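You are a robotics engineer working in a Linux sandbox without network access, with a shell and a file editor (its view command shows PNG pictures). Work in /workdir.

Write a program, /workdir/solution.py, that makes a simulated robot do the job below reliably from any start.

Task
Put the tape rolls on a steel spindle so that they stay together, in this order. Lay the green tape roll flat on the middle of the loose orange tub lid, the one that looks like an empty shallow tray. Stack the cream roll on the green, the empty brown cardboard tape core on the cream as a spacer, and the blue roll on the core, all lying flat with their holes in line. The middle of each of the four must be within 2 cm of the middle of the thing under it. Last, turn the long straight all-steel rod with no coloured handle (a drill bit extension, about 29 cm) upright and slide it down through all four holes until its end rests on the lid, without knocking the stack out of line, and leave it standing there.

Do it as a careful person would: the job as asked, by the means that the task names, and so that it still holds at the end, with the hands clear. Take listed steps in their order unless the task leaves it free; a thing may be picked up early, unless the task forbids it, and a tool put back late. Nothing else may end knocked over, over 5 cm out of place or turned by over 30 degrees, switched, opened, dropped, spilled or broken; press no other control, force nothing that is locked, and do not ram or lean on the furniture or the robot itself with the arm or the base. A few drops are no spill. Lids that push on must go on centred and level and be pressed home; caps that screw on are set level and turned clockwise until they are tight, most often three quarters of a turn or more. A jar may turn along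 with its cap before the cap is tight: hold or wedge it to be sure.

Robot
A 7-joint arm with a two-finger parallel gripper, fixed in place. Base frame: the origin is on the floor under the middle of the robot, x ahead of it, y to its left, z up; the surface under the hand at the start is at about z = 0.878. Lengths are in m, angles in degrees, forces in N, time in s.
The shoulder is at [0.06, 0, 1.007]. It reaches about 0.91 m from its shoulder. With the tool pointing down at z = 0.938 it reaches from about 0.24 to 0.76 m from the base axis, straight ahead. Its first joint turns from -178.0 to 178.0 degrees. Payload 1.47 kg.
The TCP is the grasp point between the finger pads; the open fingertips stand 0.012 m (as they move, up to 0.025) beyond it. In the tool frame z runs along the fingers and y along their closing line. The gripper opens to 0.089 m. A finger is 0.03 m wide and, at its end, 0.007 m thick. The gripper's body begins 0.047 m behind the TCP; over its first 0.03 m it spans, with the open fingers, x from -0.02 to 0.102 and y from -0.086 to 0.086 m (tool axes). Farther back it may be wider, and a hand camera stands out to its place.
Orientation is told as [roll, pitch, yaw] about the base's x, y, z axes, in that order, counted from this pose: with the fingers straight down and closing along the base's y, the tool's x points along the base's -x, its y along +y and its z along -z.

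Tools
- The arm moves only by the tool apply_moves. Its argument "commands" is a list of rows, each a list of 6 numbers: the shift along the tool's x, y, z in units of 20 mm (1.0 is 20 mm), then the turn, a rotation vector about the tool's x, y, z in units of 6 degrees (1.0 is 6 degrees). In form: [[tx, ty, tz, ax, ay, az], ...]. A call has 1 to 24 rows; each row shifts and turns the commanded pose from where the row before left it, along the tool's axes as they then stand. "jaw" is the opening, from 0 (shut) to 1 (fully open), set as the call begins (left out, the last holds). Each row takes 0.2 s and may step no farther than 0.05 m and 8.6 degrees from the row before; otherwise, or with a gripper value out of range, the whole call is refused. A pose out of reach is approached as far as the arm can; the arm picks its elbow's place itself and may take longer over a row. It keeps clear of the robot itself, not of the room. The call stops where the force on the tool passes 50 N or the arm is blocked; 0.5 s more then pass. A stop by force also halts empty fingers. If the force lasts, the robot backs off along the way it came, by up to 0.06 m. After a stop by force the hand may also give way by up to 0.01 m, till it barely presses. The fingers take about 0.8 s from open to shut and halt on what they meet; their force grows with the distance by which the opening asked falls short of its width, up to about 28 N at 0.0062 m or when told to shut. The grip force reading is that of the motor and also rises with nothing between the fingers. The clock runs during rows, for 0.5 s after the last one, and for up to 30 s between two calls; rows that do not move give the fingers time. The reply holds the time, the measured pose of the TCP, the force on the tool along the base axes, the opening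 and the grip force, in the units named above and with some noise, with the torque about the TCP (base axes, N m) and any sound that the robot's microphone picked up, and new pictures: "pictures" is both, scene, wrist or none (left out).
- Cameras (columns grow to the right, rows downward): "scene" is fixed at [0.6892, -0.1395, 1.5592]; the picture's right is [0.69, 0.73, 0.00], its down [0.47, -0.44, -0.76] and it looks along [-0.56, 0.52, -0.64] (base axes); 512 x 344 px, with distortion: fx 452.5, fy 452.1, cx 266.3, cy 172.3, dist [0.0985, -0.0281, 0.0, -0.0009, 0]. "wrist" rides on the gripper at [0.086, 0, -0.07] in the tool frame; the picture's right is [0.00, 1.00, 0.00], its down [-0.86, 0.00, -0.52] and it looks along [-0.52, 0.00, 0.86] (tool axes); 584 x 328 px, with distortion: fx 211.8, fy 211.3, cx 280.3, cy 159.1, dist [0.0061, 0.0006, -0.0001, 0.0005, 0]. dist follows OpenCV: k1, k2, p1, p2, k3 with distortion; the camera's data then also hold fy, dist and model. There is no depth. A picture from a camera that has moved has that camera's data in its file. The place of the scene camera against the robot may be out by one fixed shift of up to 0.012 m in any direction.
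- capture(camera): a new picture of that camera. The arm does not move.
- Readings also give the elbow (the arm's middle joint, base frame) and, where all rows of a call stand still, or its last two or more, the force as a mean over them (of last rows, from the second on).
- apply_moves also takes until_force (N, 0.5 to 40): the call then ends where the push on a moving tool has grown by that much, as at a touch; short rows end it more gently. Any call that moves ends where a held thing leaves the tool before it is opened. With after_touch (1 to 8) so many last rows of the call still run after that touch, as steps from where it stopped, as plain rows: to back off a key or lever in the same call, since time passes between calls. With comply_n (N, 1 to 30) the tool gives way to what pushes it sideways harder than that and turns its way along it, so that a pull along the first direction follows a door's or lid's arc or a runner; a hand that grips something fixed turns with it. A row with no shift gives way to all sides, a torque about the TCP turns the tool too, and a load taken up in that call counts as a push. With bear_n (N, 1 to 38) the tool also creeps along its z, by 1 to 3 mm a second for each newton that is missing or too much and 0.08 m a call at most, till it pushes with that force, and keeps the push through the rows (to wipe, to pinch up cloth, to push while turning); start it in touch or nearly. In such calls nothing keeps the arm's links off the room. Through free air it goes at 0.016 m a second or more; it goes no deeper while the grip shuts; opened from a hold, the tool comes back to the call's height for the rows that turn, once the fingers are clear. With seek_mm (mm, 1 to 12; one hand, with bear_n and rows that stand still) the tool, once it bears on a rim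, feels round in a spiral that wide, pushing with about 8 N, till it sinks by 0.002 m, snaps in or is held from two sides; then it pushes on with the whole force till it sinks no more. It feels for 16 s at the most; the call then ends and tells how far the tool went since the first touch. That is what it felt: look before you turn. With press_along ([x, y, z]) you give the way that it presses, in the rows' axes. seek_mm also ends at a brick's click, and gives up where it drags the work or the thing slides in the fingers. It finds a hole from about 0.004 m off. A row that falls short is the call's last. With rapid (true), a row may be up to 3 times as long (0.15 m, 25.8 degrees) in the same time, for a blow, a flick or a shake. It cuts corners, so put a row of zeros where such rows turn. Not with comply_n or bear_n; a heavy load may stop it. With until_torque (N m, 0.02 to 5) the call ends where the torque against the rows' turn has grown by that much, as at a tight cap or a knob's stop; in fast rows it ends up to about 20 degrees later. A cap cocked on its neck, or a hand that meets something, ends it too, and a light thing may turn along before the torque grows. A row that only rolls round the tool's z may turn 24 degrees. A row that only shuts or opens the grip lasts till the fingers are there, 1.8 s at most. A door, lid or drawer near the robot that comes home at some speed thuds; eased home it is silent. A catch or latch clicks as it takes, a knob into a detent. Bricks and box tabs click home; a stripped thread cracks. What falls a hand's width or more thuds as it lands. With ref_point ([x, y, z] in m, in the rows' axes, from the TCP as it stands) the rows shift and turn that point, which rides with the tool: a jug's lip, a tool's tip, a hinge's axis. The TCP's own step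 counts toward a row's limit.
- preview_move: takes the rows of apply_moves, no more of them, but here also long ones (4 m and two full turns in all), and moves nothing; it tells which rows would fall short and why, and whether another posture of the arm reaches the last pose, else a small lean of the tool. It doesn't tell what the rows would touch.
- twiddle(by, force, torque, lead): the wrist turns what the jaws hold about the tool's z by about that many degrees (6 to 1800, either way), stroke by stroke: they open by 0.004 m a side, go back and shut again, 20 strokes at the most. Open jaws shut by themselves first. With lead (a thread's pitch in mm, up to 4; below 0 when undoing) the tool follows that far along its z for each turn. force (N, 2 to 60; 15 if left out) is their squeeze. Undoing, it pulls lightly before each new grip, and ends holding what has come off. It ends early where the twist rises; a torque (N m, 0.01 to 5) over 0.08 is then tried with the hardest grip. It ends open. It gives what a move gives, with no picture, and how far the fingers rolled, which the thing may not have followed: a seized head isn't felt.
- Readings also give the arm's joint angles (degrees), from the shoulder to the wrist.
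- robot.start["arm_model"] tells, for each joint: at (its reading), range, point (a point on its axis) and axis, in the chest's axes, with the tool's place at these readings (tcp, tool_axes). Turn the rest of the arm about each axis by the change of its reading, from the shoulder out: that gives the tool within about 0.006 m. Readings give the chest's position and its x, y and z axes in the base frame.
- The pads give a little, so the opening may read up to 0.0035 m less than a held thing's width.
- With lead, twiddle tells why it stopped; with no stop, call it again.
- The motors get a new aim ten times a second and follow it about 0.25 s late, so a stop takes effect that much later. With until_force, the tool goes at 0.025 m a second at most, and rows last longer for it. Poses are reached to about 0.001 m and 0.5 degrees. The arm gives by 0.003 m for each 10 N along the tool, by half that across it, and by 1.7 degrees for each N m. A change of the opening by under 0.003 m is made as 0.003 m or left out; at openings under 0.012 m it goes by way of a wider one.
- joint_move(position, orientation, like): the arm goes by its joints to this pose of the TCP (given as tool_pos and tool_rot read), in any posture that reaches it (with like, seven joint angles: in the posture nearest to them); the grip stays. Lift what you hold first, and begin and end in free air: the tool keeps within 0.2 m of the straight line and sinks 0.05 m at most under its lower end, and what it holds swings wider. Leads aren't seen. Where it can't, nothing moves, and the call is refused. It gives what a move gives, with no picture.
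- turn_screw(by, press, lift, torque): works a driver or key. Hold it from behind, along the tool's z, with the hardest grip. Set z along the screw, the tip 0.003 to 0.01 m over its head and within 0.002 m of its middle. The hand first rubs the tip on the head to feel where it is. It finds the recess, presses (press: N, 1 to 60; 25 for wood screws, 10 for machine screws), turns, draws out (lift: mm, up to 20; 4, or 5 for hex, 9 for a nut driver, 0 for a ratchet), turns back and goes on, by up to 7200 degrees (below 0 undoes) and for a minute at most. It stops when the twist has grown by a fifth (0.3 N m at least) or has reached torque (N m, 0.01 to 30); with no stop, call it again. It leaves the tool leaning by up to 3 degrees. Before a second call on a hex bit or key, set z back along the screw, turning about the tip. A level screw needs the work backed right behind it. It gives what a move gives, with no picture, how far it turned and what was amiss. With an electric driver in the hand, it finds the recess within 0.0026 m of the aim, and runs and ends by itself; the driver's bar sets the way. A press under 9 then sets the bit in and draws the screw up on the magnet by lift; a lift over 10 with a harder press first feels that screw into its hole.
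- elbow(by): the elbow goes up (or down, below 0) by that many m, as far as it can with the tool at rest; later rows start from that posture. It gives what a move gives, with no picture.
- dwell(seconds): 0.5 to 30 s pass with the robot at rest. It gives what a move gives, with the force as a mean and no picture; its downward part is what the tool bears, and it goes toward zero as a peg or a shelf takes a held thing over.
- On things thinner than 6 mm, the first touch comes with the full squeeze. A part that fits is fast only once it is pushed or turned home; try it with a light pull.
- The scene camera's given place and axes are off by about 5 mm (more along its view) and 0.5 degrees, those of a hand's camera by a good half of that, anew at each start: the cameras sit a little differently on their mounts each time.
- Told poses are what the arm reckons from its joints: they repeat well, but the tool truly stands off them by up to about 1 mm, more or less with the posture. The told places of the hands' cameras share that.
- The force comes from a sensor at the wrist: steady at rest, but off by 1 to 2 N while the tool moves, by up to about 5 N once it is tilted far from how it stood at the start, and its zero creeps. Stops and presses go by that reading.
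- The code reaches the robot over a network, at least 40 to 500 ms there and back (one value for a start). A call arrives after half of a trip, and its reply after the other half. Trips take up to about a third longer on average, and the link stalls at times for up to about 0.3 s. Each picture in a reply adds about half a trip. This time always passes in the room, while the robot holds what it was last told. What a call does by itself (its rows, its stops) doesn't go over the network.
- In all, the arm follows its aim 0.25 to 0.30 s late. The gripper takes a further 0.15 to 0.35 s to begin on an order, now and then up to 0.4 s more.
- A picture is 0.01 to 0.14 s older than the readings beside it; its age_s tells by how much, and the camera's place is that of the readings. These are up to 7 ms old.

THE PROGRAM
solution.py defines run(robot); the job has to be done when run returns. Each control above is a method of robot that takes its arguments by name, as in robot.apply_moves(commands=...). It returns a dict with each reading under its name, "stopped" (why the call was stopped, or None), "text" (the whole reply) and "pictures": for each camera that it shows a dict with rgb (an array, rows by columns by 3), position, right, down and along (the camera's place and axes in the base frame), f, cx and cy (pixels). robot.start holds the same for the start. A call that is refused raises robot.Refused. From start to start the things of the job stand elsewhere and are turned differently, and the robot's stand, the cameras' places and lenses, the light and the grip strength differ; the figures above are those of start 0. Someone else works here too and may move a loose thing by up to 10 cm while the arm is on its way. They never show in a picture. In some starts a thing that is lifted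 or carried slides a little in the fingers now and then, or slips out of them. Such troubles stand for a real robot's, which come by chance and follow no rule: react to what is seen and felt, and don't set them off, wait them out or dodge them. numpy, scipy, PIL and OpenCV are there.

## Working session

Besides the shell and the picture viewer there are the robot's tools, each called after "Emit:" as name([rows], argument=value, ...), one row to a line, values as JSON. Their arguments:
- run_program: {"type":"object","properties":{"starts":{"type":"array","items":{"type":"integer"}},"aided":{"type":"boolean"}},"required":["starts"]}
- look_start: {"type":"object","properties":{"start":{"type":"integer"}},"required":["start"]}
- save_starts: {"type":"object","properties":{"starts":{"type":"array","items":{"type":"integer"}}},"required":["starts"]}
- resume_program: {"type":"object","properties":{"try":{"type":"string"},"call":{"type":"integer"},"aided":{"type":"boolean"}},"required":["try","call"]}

Start 0 reads:
clock: 0.0
tool_pos: [0.1873, 0.3894, 1.127]
tool_rot: [-0.1, 0.1, 0.0]
wrist_force: [0.0, 0.0, 0.0]
wrist_torque: [0.0, 0.0, 0.0]
width: 0.0887
grasp_force: 0.1
joint angles: [71.2, -12.1, 0.5, 103.4, 0.2, 88.8, -108.2]
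elbow: [0.0561, -0.009, 1.3042]
chest position: [0.0001, -0.0001, 1.0069]
chest axes: [[1.0, -0.0002, 0.0], [0.0002, 1.0, 0.0], [0.0, 0.0, 1.0]]
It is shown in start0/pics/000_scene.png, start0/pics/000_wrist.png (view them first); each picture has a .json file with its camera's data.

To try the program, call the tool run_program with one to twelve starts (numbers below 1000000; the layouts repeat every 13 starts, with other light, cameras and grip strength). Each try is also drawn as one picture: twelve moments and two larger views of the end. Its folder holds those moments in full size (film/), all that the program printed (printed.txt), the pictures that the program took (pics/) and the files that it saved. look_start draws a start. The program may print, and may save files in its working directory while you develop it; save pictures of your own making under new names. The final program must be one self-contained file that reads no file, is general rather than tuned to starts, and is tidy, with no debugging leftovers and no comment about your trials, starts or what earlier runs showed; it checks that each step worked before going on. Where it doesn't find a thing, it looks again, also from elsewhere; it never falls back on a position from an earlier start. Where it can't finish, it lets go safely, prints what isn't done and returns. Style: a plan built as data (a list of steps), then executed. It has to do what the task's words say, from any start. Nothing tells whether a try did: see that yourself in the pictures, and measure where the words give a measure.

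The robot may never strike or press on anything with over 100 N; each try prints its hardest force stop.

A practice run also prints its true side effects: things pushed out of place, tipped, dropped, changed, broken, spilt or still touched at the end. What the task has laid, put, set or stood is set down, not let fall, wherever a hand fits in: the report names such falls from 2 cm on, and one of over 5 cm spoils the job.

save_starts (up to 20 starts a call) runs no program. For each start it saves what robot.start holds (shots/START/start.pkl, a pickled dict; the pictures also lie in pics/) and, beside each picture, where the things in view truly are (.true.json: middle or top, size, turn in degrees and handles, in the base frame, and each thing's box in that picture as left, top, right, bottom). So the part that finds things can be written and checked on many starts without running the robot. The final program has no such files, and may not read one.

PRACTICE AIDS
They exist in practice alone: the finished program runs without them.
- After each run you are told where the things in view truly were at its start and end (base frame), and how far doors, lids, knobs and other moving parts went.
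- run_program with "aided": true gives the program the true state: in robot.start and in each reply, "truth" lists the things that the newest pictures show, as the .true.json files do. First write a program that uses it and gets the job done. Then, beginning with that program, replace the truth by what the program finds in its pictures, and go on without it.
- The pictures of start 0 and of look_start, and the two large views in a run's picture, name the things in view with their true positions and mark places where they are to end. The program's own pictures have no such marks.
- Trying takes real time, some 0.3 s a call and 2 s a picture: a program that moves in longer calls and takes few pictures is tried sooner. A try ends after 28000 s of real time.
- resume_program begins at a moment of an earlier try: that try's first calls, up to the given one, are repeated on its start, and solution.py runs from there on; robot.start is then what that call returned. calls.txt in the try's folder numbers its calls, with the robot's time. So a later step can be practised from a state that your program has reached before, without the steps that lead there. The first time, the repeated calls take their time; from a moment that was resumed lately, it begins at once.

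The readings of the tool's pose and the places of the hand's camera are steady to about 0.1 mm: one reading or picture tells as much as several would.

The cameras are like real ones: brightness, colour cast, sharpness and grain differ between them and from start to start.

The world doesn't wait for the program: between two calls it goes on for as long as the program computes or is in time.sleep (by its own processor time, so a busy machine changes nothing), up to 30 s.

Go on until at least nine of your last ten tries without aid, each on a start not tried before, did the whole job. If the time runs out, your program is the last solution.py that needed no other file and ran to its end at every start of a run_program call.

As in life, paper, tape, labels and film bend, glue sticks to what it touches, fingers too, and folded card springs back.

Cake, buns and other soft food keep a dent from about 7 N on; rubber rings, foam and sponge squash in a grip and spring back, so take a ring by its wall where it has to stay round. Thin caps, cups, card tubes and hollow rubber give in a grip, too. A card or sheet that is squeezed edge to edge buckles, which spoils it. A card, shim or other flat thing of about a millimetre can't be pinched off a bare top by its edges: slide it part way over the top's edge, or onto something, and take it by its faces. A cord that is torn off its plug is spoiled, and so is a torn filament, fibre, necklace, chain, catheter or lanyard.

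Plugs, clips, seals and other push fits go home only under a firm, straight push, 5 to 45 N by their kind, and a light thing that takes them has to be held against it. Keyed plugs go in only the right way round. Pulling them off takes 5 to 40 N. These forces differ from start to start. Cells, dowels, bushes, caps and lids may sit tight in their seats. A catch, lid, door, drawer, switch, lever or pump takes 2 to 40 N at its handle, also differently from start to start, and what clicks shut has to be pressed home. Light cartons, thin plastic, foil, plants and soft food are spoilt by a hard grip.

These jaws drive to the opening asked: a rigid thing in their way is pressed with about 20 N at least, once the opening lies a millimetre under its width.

```bash
cd /workdir; ls -laR . | head -50; cat start0/pics/*.json; nproc; free -g; python3 -c "import cv2, scipy, numpy, sys; print(cv2.__version__, scipy.__version__, numpy.__version__, sys.version)"
```

```text
.:
total 16
drwxr-xr-x  4 agent agent 4096 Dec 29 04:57 .
drwxr-xr-x 22 root  root  4096 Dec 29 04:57 ..
drwxr-xr-x  2 agent agent 4096 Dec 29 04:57 pics
drwxr-xr-x  3 agent agent 4096 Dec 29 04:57 start0

./pics:
total 8
drwxr-xr-x 2 agent agent 4096 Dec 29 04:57 .
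drwxr-xr-x 4 agent agent 4096 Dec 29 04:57 ..

./start0:
total 12
drwxr-xr-x 3 agent agent 4096 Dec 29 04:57 .
drwxr-xr-x 4 agent agent 4096 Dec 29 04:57 ..
drwxr-xr-x 2 agent agent 4096 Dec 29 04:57 pics

./start0/pics:
total 584
drwxr-xr-x 2 agent agent   4096 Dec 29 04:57 .
drwxr-xr-x 3 agent agent   4096 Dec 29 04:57 ..
-rw-r--r-- 1 agent agent    274 Jan  1  1970 000_scene.json
-rw-r--r-- 1 agent agent 294369 Jan  1  1970 000_scene.png
-rw-r--r-- 1 agent agent    275 Jan  1  1970 000_wrist.json
-rw-r--r-- 1 agent agent 285119 Jan  1  1970 000_wrist.png
{"position": [0.6892, -0.1395, 1.5592], "right": [0.6852, 0.7284, 0.0], "down": [0.4698, -0.4419, -0.7642], "along": [-0.5567, 0.5236, -0.6449], "f": 452.5, "cx": 266.3, "cy": 172.3, "fy": 452.1, "dist": [0.0985, -0.0281, 0.0, -0.0009, 0], "model": "radial", "age_s": 0.125}{"position": [0.1007, 0.3888, 1.1967], "right": [-0.0006, 1.0, -0.0017], "down": [0.8567, 0.0014, 0.5158], "along": [0.5158, -0.0012, -0.8567], "f": 211.8, "cx": 280.3, "cy": 159.1, "fy": 211.3, "dist": [0.0061, 0.0006, -0.0001, 0.0005, 0], "model": "radial", "age_s": 0.094}2
               total        used        free      shared  buff/cache   available
Mem:               3           0           3           0           0           3
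Swap:              0           0           0
4.12.0 1.16.1 2.3.5 3.13.15 (main, Aug  5 2026, 12:25:43) [GCC 15.3.0]
```

View /workdir/start0/pics/000_scene.png

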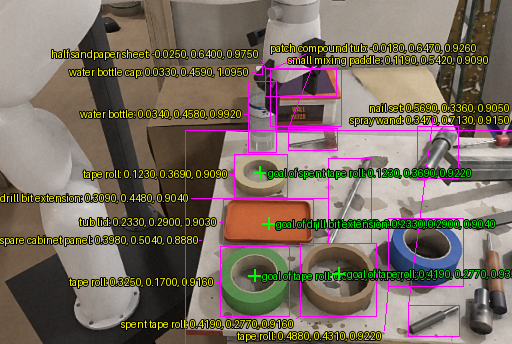

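View /workdir/start0/pics/000_wrist.png

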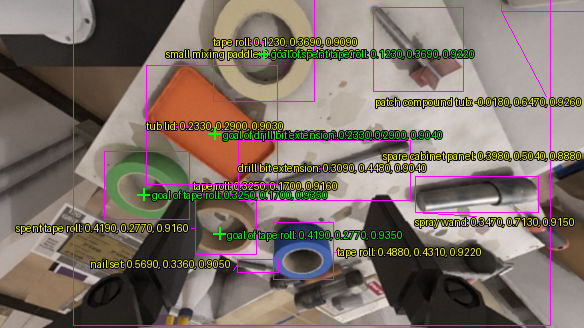

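Emit:
save_starts(starts=[0,1,2,3,4,5,6,7,8,9,10,11,12,13,14,15,16,17,18,19])

```text
shots/0: start.pkl, pics/000_scene.true.json, pics/000_wrist.true.json
shots/1: start.pkl, pics/000_scene.true.json, pics/000_wrist.true.json
shots/2: start.pkl, pics/000_scene.true.json, pics/000_wrist.true.json
shots/3: start.pkl, pics/000_scene.true.json, pics/000_wrist.true.json
shots/4: start.pkl, pics/000_scene.true.json, pics/000_wrist.true.json
shots/5: start.pkl, pics/000_scene.true.json, pics/000_wrist.true.json
shots/6: start.pkl, pics/000_scene.true.json, pics/000_wrist.true.json
shots/7: start.pkl, pics/000_scene.true.json, pics/000_wrist.true.json
shots/8: start.pkl, pics/000_scene.true.json, pics/000_wrist.true.json
shots/9: start.pkl, pics/000_scene.true.json, pics/000_wrist.true.json
shots/10: start.pkl, pics/000_scene.true.json, pics/000_wrist.true.json
shots/11: start.pkl, pics/000_scene.true.json, pics/000_wrist.true.json
shots/12: start.pkl, pics/000_scene.true.json, pics/000_wrist.true.json
shots/13: start.pkl, pics/000_scene.true.json, pics/000_wrist.true.json
shots/14: start.pkl, pics/000_scene.true.json, pics/000_wrist.true.json
shots/15: start.pkl, pics/000_scene.true.json, pics/000_wrist.true.json
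shots/16: start.pkl, pics/000_scene.true.json, pics/000_wrist.true.json
shots/17: start.pkl, pics/000_scene.true.json, pics/000_wrist.true.json
shots/18: start.pkl, pics/000_scene.true.json, pics/000_wrist.true.json
shots/19: start.pkl, pics/000_scene.true.json, pics/000_wrist.true.json
```

```bash
cd /workdir; ls -R shots/0; cat shots/0/pics/000_scene.true.json; echo; cat shots/0/pics/000_wrist.true.json; python3 -c "
import pickle
d=pickle.load(open('shots/0/start.pkl','rb'))
for k,v in d.items():
    if k=='pictures':
        for c,p in v.items():
            print(c,{a:(b.shape if hasattr(b,'shape') and b.ndim>1 else b) for a,b in p.items()})
    else: print(k,repr(v))
"
```

```text
shots/0:
pics
start.pkl

shots/0/pics:
000_scene.json
000_scene.png
000_scene.true.json
000_wrist.json
000_wrist.png
000_wrist.true.json
{"time_s": 0.0, "things": [{"name": "tape roll", "centre": [0.325, 0.17, 0.916], "size": [0.116, 0.116, 0.036], "yaw": 45.0, "tilt": 0, "foot_top_z": [0.898, 0.934], "box": [220, 246, 289, 316]}, {"name": "tub lid", "centre": [0.233, 0.29, 0.903], "size": [0.11, 0.17, 0.012], "yaw": 135.0, "tilt": 0, "foot_top_z": [0.897, 0.909], "box": [223, 199, 313, 245]}, {"name": "tape roll", "centre": [0.123, 0.369, 0.909], "size": [0.116, 0.116, 0.024], "yaw": 53.0, "tilt": 0, "foot_top_z": [0.896, 0.921], "box": [234, 154, 287, 197]}, {"name": "spent tape roll", "centre": [0.419, 0.277, 0.916], "size": [0.124, 0.118, 0.036], "yaw": 45.0, "tilt": 0, "foot_top_z": [0.898, 0.934], "box": [300, 243, 376, 316]}, {"name": "tape roll", "centre": [0.488, 0.431, 0.922], "size": [0.116, 0.116, 0.048], "yaw": 45.0, "tilt": 0, "foot_top_z": [0.897, 0.946], "box": [388, 218, 463, 286]}, {"name": "drill bit extension", "centre": [0.309, 0.448, 0.904], "size": [0.017, 0.29, 0.017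], "yaw": 22.0, "tilt": 1, "foot_top_z": [0.894, 0.914], "box": [328, 158, 371, 243]}, {"name": "water bottle cap", "centre": [0.033, 0.459, 1.095], "size": [0.031, 0.031, 0.012], "yaw": 65.0, "tilt": 0, "foot_top_z": [1.089, 1.101], "box": [255, 65, 262, 74]}, {"name": "water bottle", "centre": [0.034, 0.458, 0.992], "size": [0.064, 0.064, 0.192], "yaw": 65.0, "tilt": 0, "foot_top_z": [0.896, 1.088], "box": [248, 76, 276, 152]}, {"name": "small mixing paddle", "centre": [0.119, 0.542, 0.909], "size": [0.035, 0.115, 0.035], "yaw": -39.0, "tilt": 9, "foot_top_z": [0.882, 0.935], "box": [288, 128, 337, 150]}, {"name": "spare cabinet panel", "centre": [0.398, 0.504, 0.888], "size": [0.78, 0.55, 0.018], "yaw": 44.0, "tilt": 0, "foot_top_z": [0.878, 0.898], "box": [185, 130, 535, 354]}, {"name": "half sandpaper sheet", "centre": [-0.025, 0.64, 0.975], "corners": [[-0.025, 0.747, 0.976], [-0.128, 0.611, 0.975], [-0.024, 0.533, 0.975], [0.078, 0.669, 0.975]], "top_z": 0.976, "own_corners": [[-0.024, 0.533, 0.975], [0.078, 0.669, 0.975], [-0.025, 0.747, 0.976], [-0.128, 0.611, 0.975]], "lies_open": 1.0, "box": [266, 68, 336, 96]}, {"name": "patch compound tub", "centre": [-0.018, 0.647, 0.926], "size": [0.184, 0.144, 0.097], "yaw": 49.0, "tilt": 0, "foot_top_z": [0.878, 0.975], "box": [270, 69, 341, 126]}, {"name": "spray wand", "centre": [0.347, 0.713, 0.915], "size": [0.041, 0.16, 0.041], "yaw": 13.0, "tilt": 2, "foot_top_z": [0.892, 0.939], "box": [417, 126, 458, 178]}, {"name": "nail set", "centre": [0.569, 0.336, 0.905], "size": [0.013, 0.095, 0.013], "yaw": -17.0, "tilt": 0, "foot_top_z": [0.898, 0.911], "box": [408, 305, 459, 336]}]}
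{"time_s": 0.0, "things": [{"name": "tape roll", "centre": [0.325, 0.17, 0.916], "size": [0.116, 0.116, 0.036], "yaw": 45.0, "tilt": 0, "foot_top_z": [0.898, 0.934], "box": [104, 151, 189, 219]}, {"name": "tub lid", "centre": [0.233, 0.29, 0.903], "size": [0.11, 0.17, 0.012], "yaw": 135.0, "tilt": 0, "foot_top_z": [0.897, 0.909], "box": [146, 65, 277, 184]}, {"name": "tape roll", "centre": [0.123, 0.369, 0.909], "size": [0.116, 0.116, 0.024], "yaw": 53.0, "tilt": 0, "foot_top_z": [0.896, 0.921], "box": [213, -12, 314, 101]}, {"name": "spent tape roll", "centre": [0.419, 0.277, 0.916], "size": [0.124, 0.118, 0.036], "yaw": 45.0, "tilt": 0, "foot_top_z": [0.898, 0.934], "box": [195, 194, 256, 254]}, {"name": "tape roll", "centre": [0.488, 0.431, 0.922], "size": [0.116, 0.116, 0.048], "yaw": 45.0, "tilt": 0, "foot_top_z": [0.897, 0.946], "box": [273, 222, 333, 279]}, {"name": "drill bit extension", "centre": [0.309, 0.448, 0.904], "size": [0.017, 0.29, 0.017], "yaw": 22.0, "tilt": 1, "foot_top_z": [0.894, 0.914], "box": [238, 140, 410, 200]}, {"name": "water bottle cap", "centre": [0.033, 0.459, 1.095], "size": [0.031, 0.031, 0.012], "yaw": 65.0, "tilt": 0, "foot_top_z": [1.089, 1.101]}, {"name": "water bottle", "centre": [0.034, 0.458, 0.992], "size": [0.064, 0.064, 0.192], "yaw": 65.0, "tilt": 0, "foot_top_z": [0.896, 1.088]}, {"name": "small mixing paddle", "centre": [0.119, 0.542, 0.909], "size": [0.035, 0.115, 0.035], "yaw": -39.0, "tilt": 9, "foot_top_z": [0.882, 0.935], "box": [373, 7, 463, 91]}, {"name": "spare cabinet panel", "centre": [0.398, 0.504, 0.888], "size": [0.78, 0.55, 0.018], "yaw": 44.0, "tilt": 0, "foot_top_z": [0.878, 0.898], "box": [73, -14, 550, 325]}, {"name": "half sandpaper sheet", "centre": [-0.025, 0.64, 0.975], "corners": [[-0.025, 0.747, 0.976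], [-0.128, 0.611, 0.975], [-0.024, 0.533, 0.975], [0.078, 0.669, 0.975]], "top_z": 0.976, "own_corners": [[-0.024, 0.533, 0.975], [0.078, 0.669, 0.975], [-0.025, 0.747, 0.976], [-0.128, 0.611, 0.975]], "lies_open": 1.0}, {"name": "patch compound tub", "centre": [-0.018, 0.647, 0.926], "size": [0.184, 0.144, 0.097], "yaw": 49.0, "tilt": 0, "foot_top_z": [0.878, 0.975], "box": [501, -15, 592, 11]}, {"name": "spray wand", "centre": [0.347, 0.713, 0.915], "size": [0.041, 0.16, 0.041], "yaw": 13.0, "tilt": 2, "foot_top_z": [0.892, 0.939], "box": [415, 176, 538, 212]}, {"name": "nail set", "centre": [0.569, 0.336, 0.905], "size": [0.013, 0.095, 0.013], "yaw": -17.0, "tilt": 0, "foot_top_z": [0.898, 0.911], "box": [237, 259, 278, 272]}]}stopped None
text 'clock: 0.0\ntool_pos: [0.1873, 0.3894, 1.127]\ntool_rot: [-0.1, 0.1, 0.0]\nwrist_force: [0.0, 0.0, 0.0]\nwrist_torque: [0.0, 0.0, 0.0]\nwidth: 0.0887\ngrasp_force: 0.1\njoint angles: [71.2, -12.1, 0.5, 103.4, 0.2, 88.8, -108.2]\nelbow: [0.0561, -0.009, 1.3042]\nchest position: [0.0001, -0.0001, 1.0069]\nchest axes: [[1.0, -0.0002, 0.0], [0.0002, 1.0, 0.0], [0.0, 0.0, 1.0]]'
clock 0.0
tool_pos [0.1873, 0.3894, 1.127]
tool_rot [-0.1, 0.1, 0.0]
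wrist_force [0.0, 0.0, 0.0]
wrist_torque [0.0, 0.0, 0.0]
width 0.0887
grasp_force 0.1
joint angles [71.2, -12.1, 0.5, 103.4, 0.2, 88.8, -108.2]
elbow [0.0561, -0.009, 1.3042]
chest position [0.0001, -0.0001, 1.0069]
chest axes [[1.0, -0.0002, 0.0], [0.0002, 1.0, 0.0], [0.0, 0.0, 1.0]]
scene {'position': array([ 0.6892, -0.1395,  1.5592]), 'right': array([0.6852, 0.7284, 0.    ]), 'down': array([ 0.4698, -0.4419, -0.7642]), 'along': array([-0.5567,  0.5236, -0.6449]), 'f': 452.5, 'cx': 266.3, 'cy': 172.3, 'fy': 452.1, 'dist': array([ 0.0985, -0.0281,  0.    , -0.0009,  0.    ]), 'model': 'radial', 'age_s': 0.125, 'rgb': (344, 512, 3)}
wrist {'position': array([0.1007, 0.3888, 1.1967]), 'right': array([-6.0e-04,  1.0e+00, -1.7e-03]), 'down': array([0.8567, 0.0014, 0.5158]), 'along': array([ 0.5158, -0.0012, -0.8567]), 'f': 211.8, 'cx': 280.3, 'cy': 159.1, 'fy': 211.3, 'dist': array([ 0.0061,  0.0006, -0.0001,  0.0005,  0.    ]), 'model': 'radial', 'age_s': 0.094, 'rgb': (328, 584, 3)}
arm_model {'at': [71.23, -12.08, 0.53, 103.41, 0.17, 88.82, -108.24], 'range': [[-175.0, 175.0], [-116.0, 118.0], [-175.0, 175.0], [-3.0, 181.0], [-175.0, 175.0], [-95.0, 178.0], [-175.0, 175.0]], 'point': [[0.06, 0.0, 0.0], [0.06, 0.0, 0.0], [0.0403, -0.0581, 0.2865], [0.0563, -0.0093, 0.2975], [0.164, 0.3176, 0.367], [0.164, 0.3176, 0.367], [0.1876, 0.3896, 0.2698]], 'axis': [[0.0, 0.0, 1.0], [-0.9468, 0.3218, 0.0], [-0.0674, -0.1982, 0.9778], [-0.9497, 0.3132, -0.0019], [0.3131, 0.9494, -0.0232], [-0.9497, 0.3132, 0.001], [-0.0018, -0.0021, -1.0]], 'slides': [False, False, False, False, False, False, False], 'tcp': [0.1874, 0.3893, 0.12], 'tool_axes': [[-1.0, 0.0003, 0.0018], [0.0003, 1.0, -0.0021], [-0.0018, -0.0021, -1.0]]}
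```

```bash
cd /workdir; mkdir -p v; cat > mont.py <<'E'
import pickle, numpy as np, cv2, json
for cam in ['scene','wrist']:
    for part,rng in enumerate([range(0,6),range(6,12),range(12,18)]):
        ims=[]
        for s in rng:
            d=pickle.load(open(f'shots/{s}/start.pkl','rb'))
            im=d['pictures'][cam]['rgb'][:,:,::-1].copy()
            im=cv2.resize(im,None,fx=1.3,fy=1.3,interpolation=cv2.INTER_CUBIC)
            cv2.putText(im,str(s),(5,25),0,0.8,(0,255,255),2)
            ims.append(im)
        H=max(i.shape[0] for i in ims);W=max(i.shape[1] for i in ims)
        ims=[cv2.copyMakeBorder(i,0,H-i.shape[0],0,W-i.shape[1],0) for i in ims]
        cv2.imwrite(f'v/{cam}{part}.png',np.vstack([np.hstack(ims[i:i+2]) for i in range(0,6,2)]))
for s in range(20):
    d=pickle.load(open(f'shots/{s}/start.pkl','rb'))
    print(s,d['tool_pos'],d['tool_rot'],d['joint angles'],d['chest position'],d['pictures']['scene']['position'],d['pictures']['scene']['rgb'].shape,d['pictures']['wrist']['rgb'].shape,d['pictures']['wrist']['f'])
    T={}
    for c in ['scene','wrist']:
        for t in json.load(open(f'shots/{s}/pics/000_{c}.true.json'))['things']:
            T[(t['name'],tuple(t['centre']))]=t
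    if s<14:
      for t in T.values():
        if any(k in t['name'] for k in ['roll','lid','drill','panel']): print('    ',t['name'],t['centre'],t.get('size'),t.get('yaw'),t.get('tilt'),t.get('foot_top_z'))
E
python3 mont.py
```

```text
0 [0.1873, 0.3894, 1.127] [-0.1, 0.1, 0.0] [71.2, -12.1, 0.5, 103.4, 0.2, 88.8, -108.2] [0.0001, -0.0001, 1.0069] [ 0.6892 -0.1395  1.5592] (344, 512, 3) (328, 584, 3) 211.8
     tape roll [0.325, 0.17, 0.916] [0.116, 0.116, 0.036] 45.0 0 [0.898, 0.934]
     tub lid [0.233, 0.29, 0.903] [0.11, 0.17, 0.012] 135.0 0 [0.897, 0.909]
     tape roll [0.123, 0.369, 0.909] [0.116, 0.116, 0.024] 53.0 0 [0.896, 0.921]
     spent tape roll [0.419, 0.277, 0.916] [0.124, 0.118, 0.036] 45.0 0 [0.898, 0.934]
     tape roll [0.488, 0.431, 0.922] [0.116, 0.116, 0.048] 45.0 0 [0.897, 0.946]
     drill bit extension [0.309, 0.448, 0.904] [0.017, 0.29, 0.017] 22.0 1 [0.894, 0.914]
     spare cabinet panel [0.398, 0.504, 0.888] [0.78, 0.55, 0.018] 44.0 0 [0.878, 0.898]
1 [0.3287, 0.1865, 1.1773] [0.1, -0.1, 0.0] [57.1, -26.2, -15.1, 106.0, -6.7, 99.3, -137.6] [-0.0001, 0.0001, 1.007] [-0.1736  0.6517  1.6315] (344, 512, 3) (328, 584, 3) 211.8
     tape roll [0.361, 0.205, 0.916] [0.116, 0.116, 0.036] 45.0 0 [0.898, 0.934]
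     tub lid [0.269, 0.325, 0.903] [0.11, 0.17, 0.012] 135.0 0 [0.897, 0.909]
     tape roll [0.188, 0.44, 0.909] [0.116, 0.116, 0.024] -140.0 0 [0.896, 0.921]
     spent tape roll [0.455, 0.313, 0.916] [0.124, 0.118, 0.036] 45.0 0 [0.898, 0.934]
     tape roll [0.523, 0.467, 0.922] [0.116, 0.116, 0.048] 45.0 0 [0.897, 0.946]
     drill bit extension [0.344, 0.484, 0.904] [0.017, 0.29, 0.017] 22.0 1 [0.894, 0.914]
2 [0.2491, 0.4146, 1.1507] [0.0, 0.0, -0.1] [64.0, -2.1, 1.4, 89.0, 0.0, 93.0, -114.5] [-0.0001, 0.0002, 1.0071] [0.9221 0.014  1.4966] (344, 512, 3) (328, 584, 3) 211.8
     tape roll [0.431, 0.205, 0.916] [0.116, 0.116, 0.036] 45.0 0 [0.898, 0.934]
     tub lid [0.304, 0.28, 0.903] [0.11, 0.17, 0.012] 136.0 0 [0.897, 0.91]
     tape roll [0.219, 0.417, 0.909] [0.116, 0.116, 0.024] 45.0 0 [0.896, 0.921]
     spent tape roll [0.525, 0.313, 0.916] [0.124, 0.118, 0.036] 45.0 0 [0.898, 0.934]
     tape roll [0.594, 0.467, 0.922] [0.116, 0.116, 0.048] 45.0 0 [0.897, 0.946]
     drill bit extension [0.415, 0.484, 0.904] [0.017, 0.29, 0.017] 22.0 1 [0.894, 0.914]
     spare cabinet panel [0.504, 0.539, 0.888] [0.78, 0.55, 0.018] 44.0 0 [0.878, 0.898]
3 [0.3837, 0.2905, 1.154] [0.0, 0.0, 0.0] [42.1, -6.1, -0.2, 92.8, 0.0, 93.2, -138.0] [-0.0, -0.0001, 1.007] [0.9716 0.1206 1.4575] (344, 512, 3) (328, 584, 3) 211.8
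     tape roll [0.396, 0.24, 0.916] [0.116, 0.116, 0.036] 45.0 0 [0.898, 0.934]
     tub lid [0.304, 0.361, 0.903] [0.11, 0.17, 0.012] 135.0 0 [0.897, 0.909]
     tape roll [0.17, 0.413, 0.909] [0.116, 0.116, 0.024] 138.0 0 [0.896, 0.921]
     spent tape roll [0.49, 0.348, 0.916] [0.124, 0.118, 0.036] 45.0 0 [0.898, 0.934]
     tape roll [0.559, 0.502, 0.922] [0.116, 0.116, 0.048] 45.0 0 [0.897, 0.946]
     drill bit extension [0.38, 0.519, 0.904] [0.017, 0.29, 0.017] 22.0 1 [0.894, 0.914]
     spare cabinet panel [0.469, 0.575, 0.888] [0.78, 0.55, 0.018] 44.0 0 [0.878, 0.898]
4 [0.2541, 0.3877, 1.2051] [0.1, 0.0, -0.1] [62.9, -2.6, 0.5, 80.1, 0.0, 102.4, -116.5] [-0.0, -0.0, 1.0069] [0.9182 0.1538 1.6315] (344, 512, 3) (328, 584, 3) 211.8
     tape roll [0.431, 0.205, 0.916] [0.116, 0.116, 0.036] 45.0 0 [0.898, 0.934]
     tub lid [0.339, 0.325, 0.903] [0.11, 0.17, 0.012] 135.0 0 [0.897, 0.909]
     tape roll [0.219, 0.417, 0.909] [0.116, 0.116, 0.024] 45.0 0 [0.896, 0.921]
     spent tape roll [0.542, 0.29, 0.916] [0.124, 0.118, 0.036] -37.0 0 [0.898, 0.934]
     tape roll [0.594, 0.467, 0.922] [0.116, 0.116, 0.048] 45.0 0 [0.897, 0.946]
     drill bit extension [0.415, 0.484, 0.904] [0.017, 0.29, 0.017] 22.0 1 [0.894, 0.914]
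     spare cabinet panel [0.504, 0.539, 0.888] [0.78, 0.55, 0.018] 44.0 0 [0.878, 0.898]
5 [0.3995, 0.2333, 1.2251] [0.0, 0.0, -0.1] [32.6, -4.8, 1.8, 78.9, 0.1, 105.9, -145.6] [-0.0002, 0.0001, 1.0069] [ 0.6617 -0.2862  1.5062] (344, 512, 3) (328, 584, 3) 211.8
     tape roll [0.431, 0.205, 0.916] [0.116, 0.116, 0.036] 45.0 0 [0.898, 0.934]
     tub lid [0.339, 0.325, 0.903] [0.11, 0.17, 0.012] 135.0 0 [0.897, 0.909]
     tape roll [0.219, 0.417, 0.909] [0.116, 0.116, 0.024] 45.0 0 [0.896, 0.921]
     spent tape roll [0.56, 0.29, 0.916] [0.124, 0.118, 0.036] -151.0 0 [0.898, 0.934]
     tape roll [0.594, 0.467, 0.922] [0.116, 0.116, 0.048] 45.0 0 [0.897, 0.946]
     drill bit extension [0.415, 0.484, 0.904] [0.017, 0.29, 0.017] 22.0 1 [0.894, 0.914]
6 [0.3307, 0.3238, 1.2088] [0.0, 0.0, 0.0] [49.4, -4.4, 0.6, 81.5, 0.0, 102.9, -129.9] [-0.0001, 0.0001, 1.007] [0.1027 0.7732 1.6956] (344, 512, 3) (328, 584, 3) 211.8
     tape roll [0.396, 0.17, 0.916] [0.116, 0.116, 0.036] 45.0 0 [0.898, 0.934]
     tub lid [0.304, 0.29, 0.903] [0.11, 0.17, 0.012] 135.0 0 [0.897, 0.909]
     tape roll [0.155, 0.339, 0.909] [0.116, 0.116, 0.024] 46.0 0 [0.896, 0.921]
     spent tape roll [0.49, 0.277, 0.916] [0.124, 0.118, 0.036] 45.0 0 [0.898, 0.934]
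     tape roll [0.559, 0.431, 0.922] [0.116, 0.116, 0.048] 45.0 0 [0.897, 0.946]
     drill bit extension [0.379, 0.448, 0.904] [0.017, 0.29, 0.017] 22.0 1 [0.894, 0.914]
     spare cabinet panel [0.469, 0.504, 0.888] [0.78, 0.55, 0.018] 44.0 0 [0.878, 0.898]
7 [0.3458, 0.1123, 1.2308] [-0.1, 0.0, -0.1] [71.3, -29.7, -29.2, 94.6, -15.1, 111.3, -140.0] [-0.0, -0.0, 1.0071] [0.2064 0.9112 1.4692] (344, 512, 3) (328, 584, 3) 211.8
     tape roll [0.396, 0.099, 0.916] [0.116, 0.116, 0.036] 45.0 0 [0.898, 0.934]
     tub lid [0.304, 0.219, 0.903] [0.11, 0.17, 0.012] 135.0 0 [0.897, 0.909]
     tape roll [0.206, 0.317, 0.909] [0.116, 0.116, 0.024] -133.0 0 [0.896, 0.921]
     spent tape roll [0.49, 0.207, 0.916] [0.124, 0.118, 0.036] 45.0 0 [0.898, 0.934]
     tape roll [0.559, 0.361, 0.922] [0.116, 0.116, 0.048] 45.0 0 [0.897, 0.946]
     drill bit extension [0.38, 0.378, 0.904] [0.017, 0.29, 0.017] 22.0 1 [0.894, 0.914]
8 [0.1485, 0.3627, 1.2009] [0.0, 0.0, 0.1] [75.1, -14.6, 0.9, 93.1, 0.2, 101.5, -104.0] [-0.0001, -0.0001, 1.007] [ 1.0442 -0.1738  1.7242] (344, 512, 3) (328, 584, 3) 211.8
     tape roll [0.325, 0.17, 0.916] [0.116, 0.116, 0.036] 45.0 0 [0.898, 0.934]
     tub lid [0.191, 0.272, 0.903] [0.11, 0.17, 0.012] 131.0 0 [0.897, 0.909]
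     tape roll [0.113, 0.382, 0.909] [0.116, 0.116, 0.024] 45.0 0 [0.896, 0.921]
     spent tape roll [0.419, 0.277, 0.916] [0.124, 0.118, 0.036] 45.0 0 [0.898, 0.934]
     tape roll [0.488, 0.431, 0.922] [0.116, 0.116, 0.048] 45.0 0 [0.897, 0.946]
     drill bit extension [0.309, 0.448, 0.904] [0.017, 0.29, 0.017] 22.0 1 [0.894, 0.914]
     spare cabinet panel [0.398, 0.504, 0.888] [0.78, 0.55, 0.018] 44.0 0 [0.878, 0.898]
9 [0.4523, 0.0845, 1.1353] [0.0, 0.0, 0.1] [99.0, -39.2, -56.7, 101.1, -32.5, 101.0, -137.8] [-0.0001, -0.0001, 1.0071] [0.7495 0.3427 1.7185] (344, 512, 3) (328, 584, 3) 211.8
     tape roll [0.325, 0.17, 0.916] [0.116, 0.116, 0.036] 45.0 0 [0.898, 0.934]
     tub lid [0.204, 0.272, 0.903] [0.11, 0.17, 0.012] -34.0 0 [0.897, 0.91]
     tape roll [0.113, 0.382, 0.909] [0.116, 0.116, 0.024] 45.0 0 [0.896, 0.921]
     spent tape roll [0.419, 0.277, 0.916] [0.124, 0.118, 0.036] 45.0 0 [0.898, 0.934]
     tape roll [0.488, 0.431, 0.922] [0.116, 0.116, 0.048] 45.0 0 [0.897, 0.946]
     drill bit extension [0.309, 0.448, 0.904] [0.017, 0.29, 0.017] 22.0 1 [0.894, 0.914]
10 [0.2205, 0.359, 1.2192] [0.1, 0.0, -0.1] [65.2, -9.2, 0.6, 84.6, 0.2, 104.5, -114.1] [-0.0001, 0.0001, 1.007] [ 0.8535 -0.1991  1.4678] (344, 512, 3) (328, 584, 3) 211.8
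     tape roll [0.431, 0.134, 0.916] [0.116, 0.116, 0.036] 45.0 0 [0.898, 0.934]
     tub lid [0.307, 0.204, 0.903] [0.11, 0.17, 0.012] -44.0 0 [0.897, 0.91]
     tape roll [0.219, 0.347, 0.909] [0.116, 0.116, 0.024] 45.0 0 [0.896, 0.921]
     spent tape roll [0.525, 0.242, 0.916] [0.124, 0.118, 0.036] 45.0 0 [0.898, 0.934]
     tape roll [0.594, 0.396, 0.922] [0.116, 0.116, 0.048] 45.0 0 [0.897, 0.946]
     drill bit extension [0.415, 0.413, 0.904] [0.017, 0.29, 0.017] 22.0 1 [0.894, 0.914]
     spare cabinet panel [0.504, 0.469, 0.888] [0.78, 0.55, 0.018] 44.0 0 [0.878, 0.898]
11 [0.1895, 0.3321, 1.2105] [0.0, 0.0, 0.0] [68.2, -16.9, 0.4, 93.5, 0.1, 103.4, -111.4] [0.0, -0.0, 1.007] [ 0.7419 -0.2032  1.5444] (344, 512, 3) (328, 584, 3) 211.8
     tape roll [0.396, 0.17, 0.916] [0.116, 0.116, 0.036] 45.0 0 [0.898, 0.934]
     tub lid [0.304, 0.29, 0.903] [0.11, 0.17, 0.012] 135.0 0 [0.897, 0.909]
     tape roll [0.162, 0.34, 0.909] [0.116, 0.116, 0.024] -54.0 0 [0.896, 0.921]
     spent tape roll [0.49, 0.277, 0.916] [0.124, 0.118, 0.036] 45.0 0 [0.898, 0.934]
     tape roll [0.559, 0.431, 0.922] [0.116, 0.116, 0.048] 45.0 0 [0.897, 0.946]
     drill bit extension [0.38, 0.448, 0.904] [0.017, 0.29, 0.017] 22.0 1 [0.894, 0.914]
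12 [0.4261, 0.0543, 1.2258] [-0.1, 0.0, 0.0] [91.9, -31.0, -51.5, 85.3, -26.0, 112.9, -146.0] [-0.0001, -0.0, 1.007] [0.2151 0.781  1.6855] (344, 512, 3) (328, 584, 3) 211.8
     tape roll [0.457, 0.107, 0.916] [0.116, 0.116, 0.036] 142.0 0 [0.898, 0.934]
     tub lid [0.339, 0.255, 0.903] [0.11, 0.17, 0.012] 135.0 0 [0.897, 0.909]
     tape roll [0.219, 0.346, 0.909] [0.116, 0.116, 0.024] 45.0 0 [0.896, 0.921]
     spent tape roll [0.525, 0.242, 0.916] [0.124, 0.118, 0.036] 45.0 0 [0.898, 0.934]
     tape roll [0.594, 0.396, 0.922] [0.116, 0.116, 0.048] 45.0 0 [0.897, 0.946]
     drill bit extension [0.415, 0.413, 0.904] [0.017, 0.29, 0.017] 22.0 1 [0.894, 0.914]
13 [0.287, 0.4018, 1.1827] [0.0, 0.0, -0.1] [58.0, 1.3, 2.6, 79.6, -0.1, 99.1, -119.4] [-0.0001, -0.0001, 1.0071] [ 0.6412 -0.1188  1.6146] (344, 512, 3) (328, 584, 3) 211.8
     tape roll [0.325, 0.17, 0.916] [0.116, 0.116, 0.036] 45.0 0 [0.898, 0.934]
     tub lid [0.233, 0.29, 0.903] [0.11, 0.17, 0.012] 135.0 0 [0.897, 0.909]
     tape roll [0.123, 0.369, 0.909] [0.116, 0.116, 0.024] 53.0 0 [0.896, 0.921]
     spent tape roll [0.419, 0.277, 0.916] [0.124, 0.118, 0.036] 45.0 0 [0.898, 0.934]
     tape roll [0.488, 0.431, 0.922] [0.116, 0.116, 0.048] 45.0 0 [0.897, 0.946]
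     drill bit extension [0.309, 0.448, 0.904] [0.017, 0.29, 0.017] 22.0 1 [0.894, 0.914]
     spare cabinet panel [0.398, 0.504, 0.888] [0.78, 0.55, 0.018] 44.0 0 [0.878, 0.898]
14 [-0.0035, 0.4553, 1.1358] [0.0, -0.1, -0.1] [97.5, -2.0, 0.5, 91.4, -0.1, 90.6, -82.0] [-0.0001, -0.0, 1.007] [0.1436 0.9344 1.6475] (344, 512, 3) (328, 584, 3) 211.8
15 [0.301, 0.11, 1.1827] [-0.1, 0.2, 0.0] [61.1, -39.1, -19.6, 111.6, -12.6, 105.6, -137.8] [0.0002, -0.0001, 1.007] [0.7277 0.6255 1.6927] (344, 512, 3) (328, 584, 3) 211.8
16 [0.2738, 0.3731, 1.1962] [0.0, 0.0, 0.0] [59.5, -4.0, 0.7, 83.3, 0.0, 100.7, -119.9] [0.0001, 0.0001, 1.0069] [0.7861 0.066  1.6434] (344, 512, 3) (328, 584, 3) 211.8
17 [0.1837, 0.408, 1.2131] [0.0, 0.1, 0.0] [68.3, -3.1, 4.5, 79.1, 0.3, 103.9, -107.1] [-0.0, 0.0001, 1.0069] [0.1326 0.8372 1.6526] (344, 512, 3) (328, 584, 3) 211.8
18 [0.3915, 0.0117, 1.1944] [0.0, 0.0, -0.1] [-90.7, -50.8, 42.7, 97.5, 36.8, 118.8, 139.4] [0.0001, 0.0001, 1.0071] [0.7132 0.7676 1.6662] (344, 512, 3) (328, 584, 3) 211.8
19 [0.42, 0.0618, 1.225] [0.0, 0.0, -0.1] [94.3, -33.1, -50.4, 86.2, -27.3, 113.7, -142.8] [-0.0001, 0.0, 1.0071] [-0.5757  0.5034  1.7876] (344, 512, 3) (328, 584, 3) 211.8
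```

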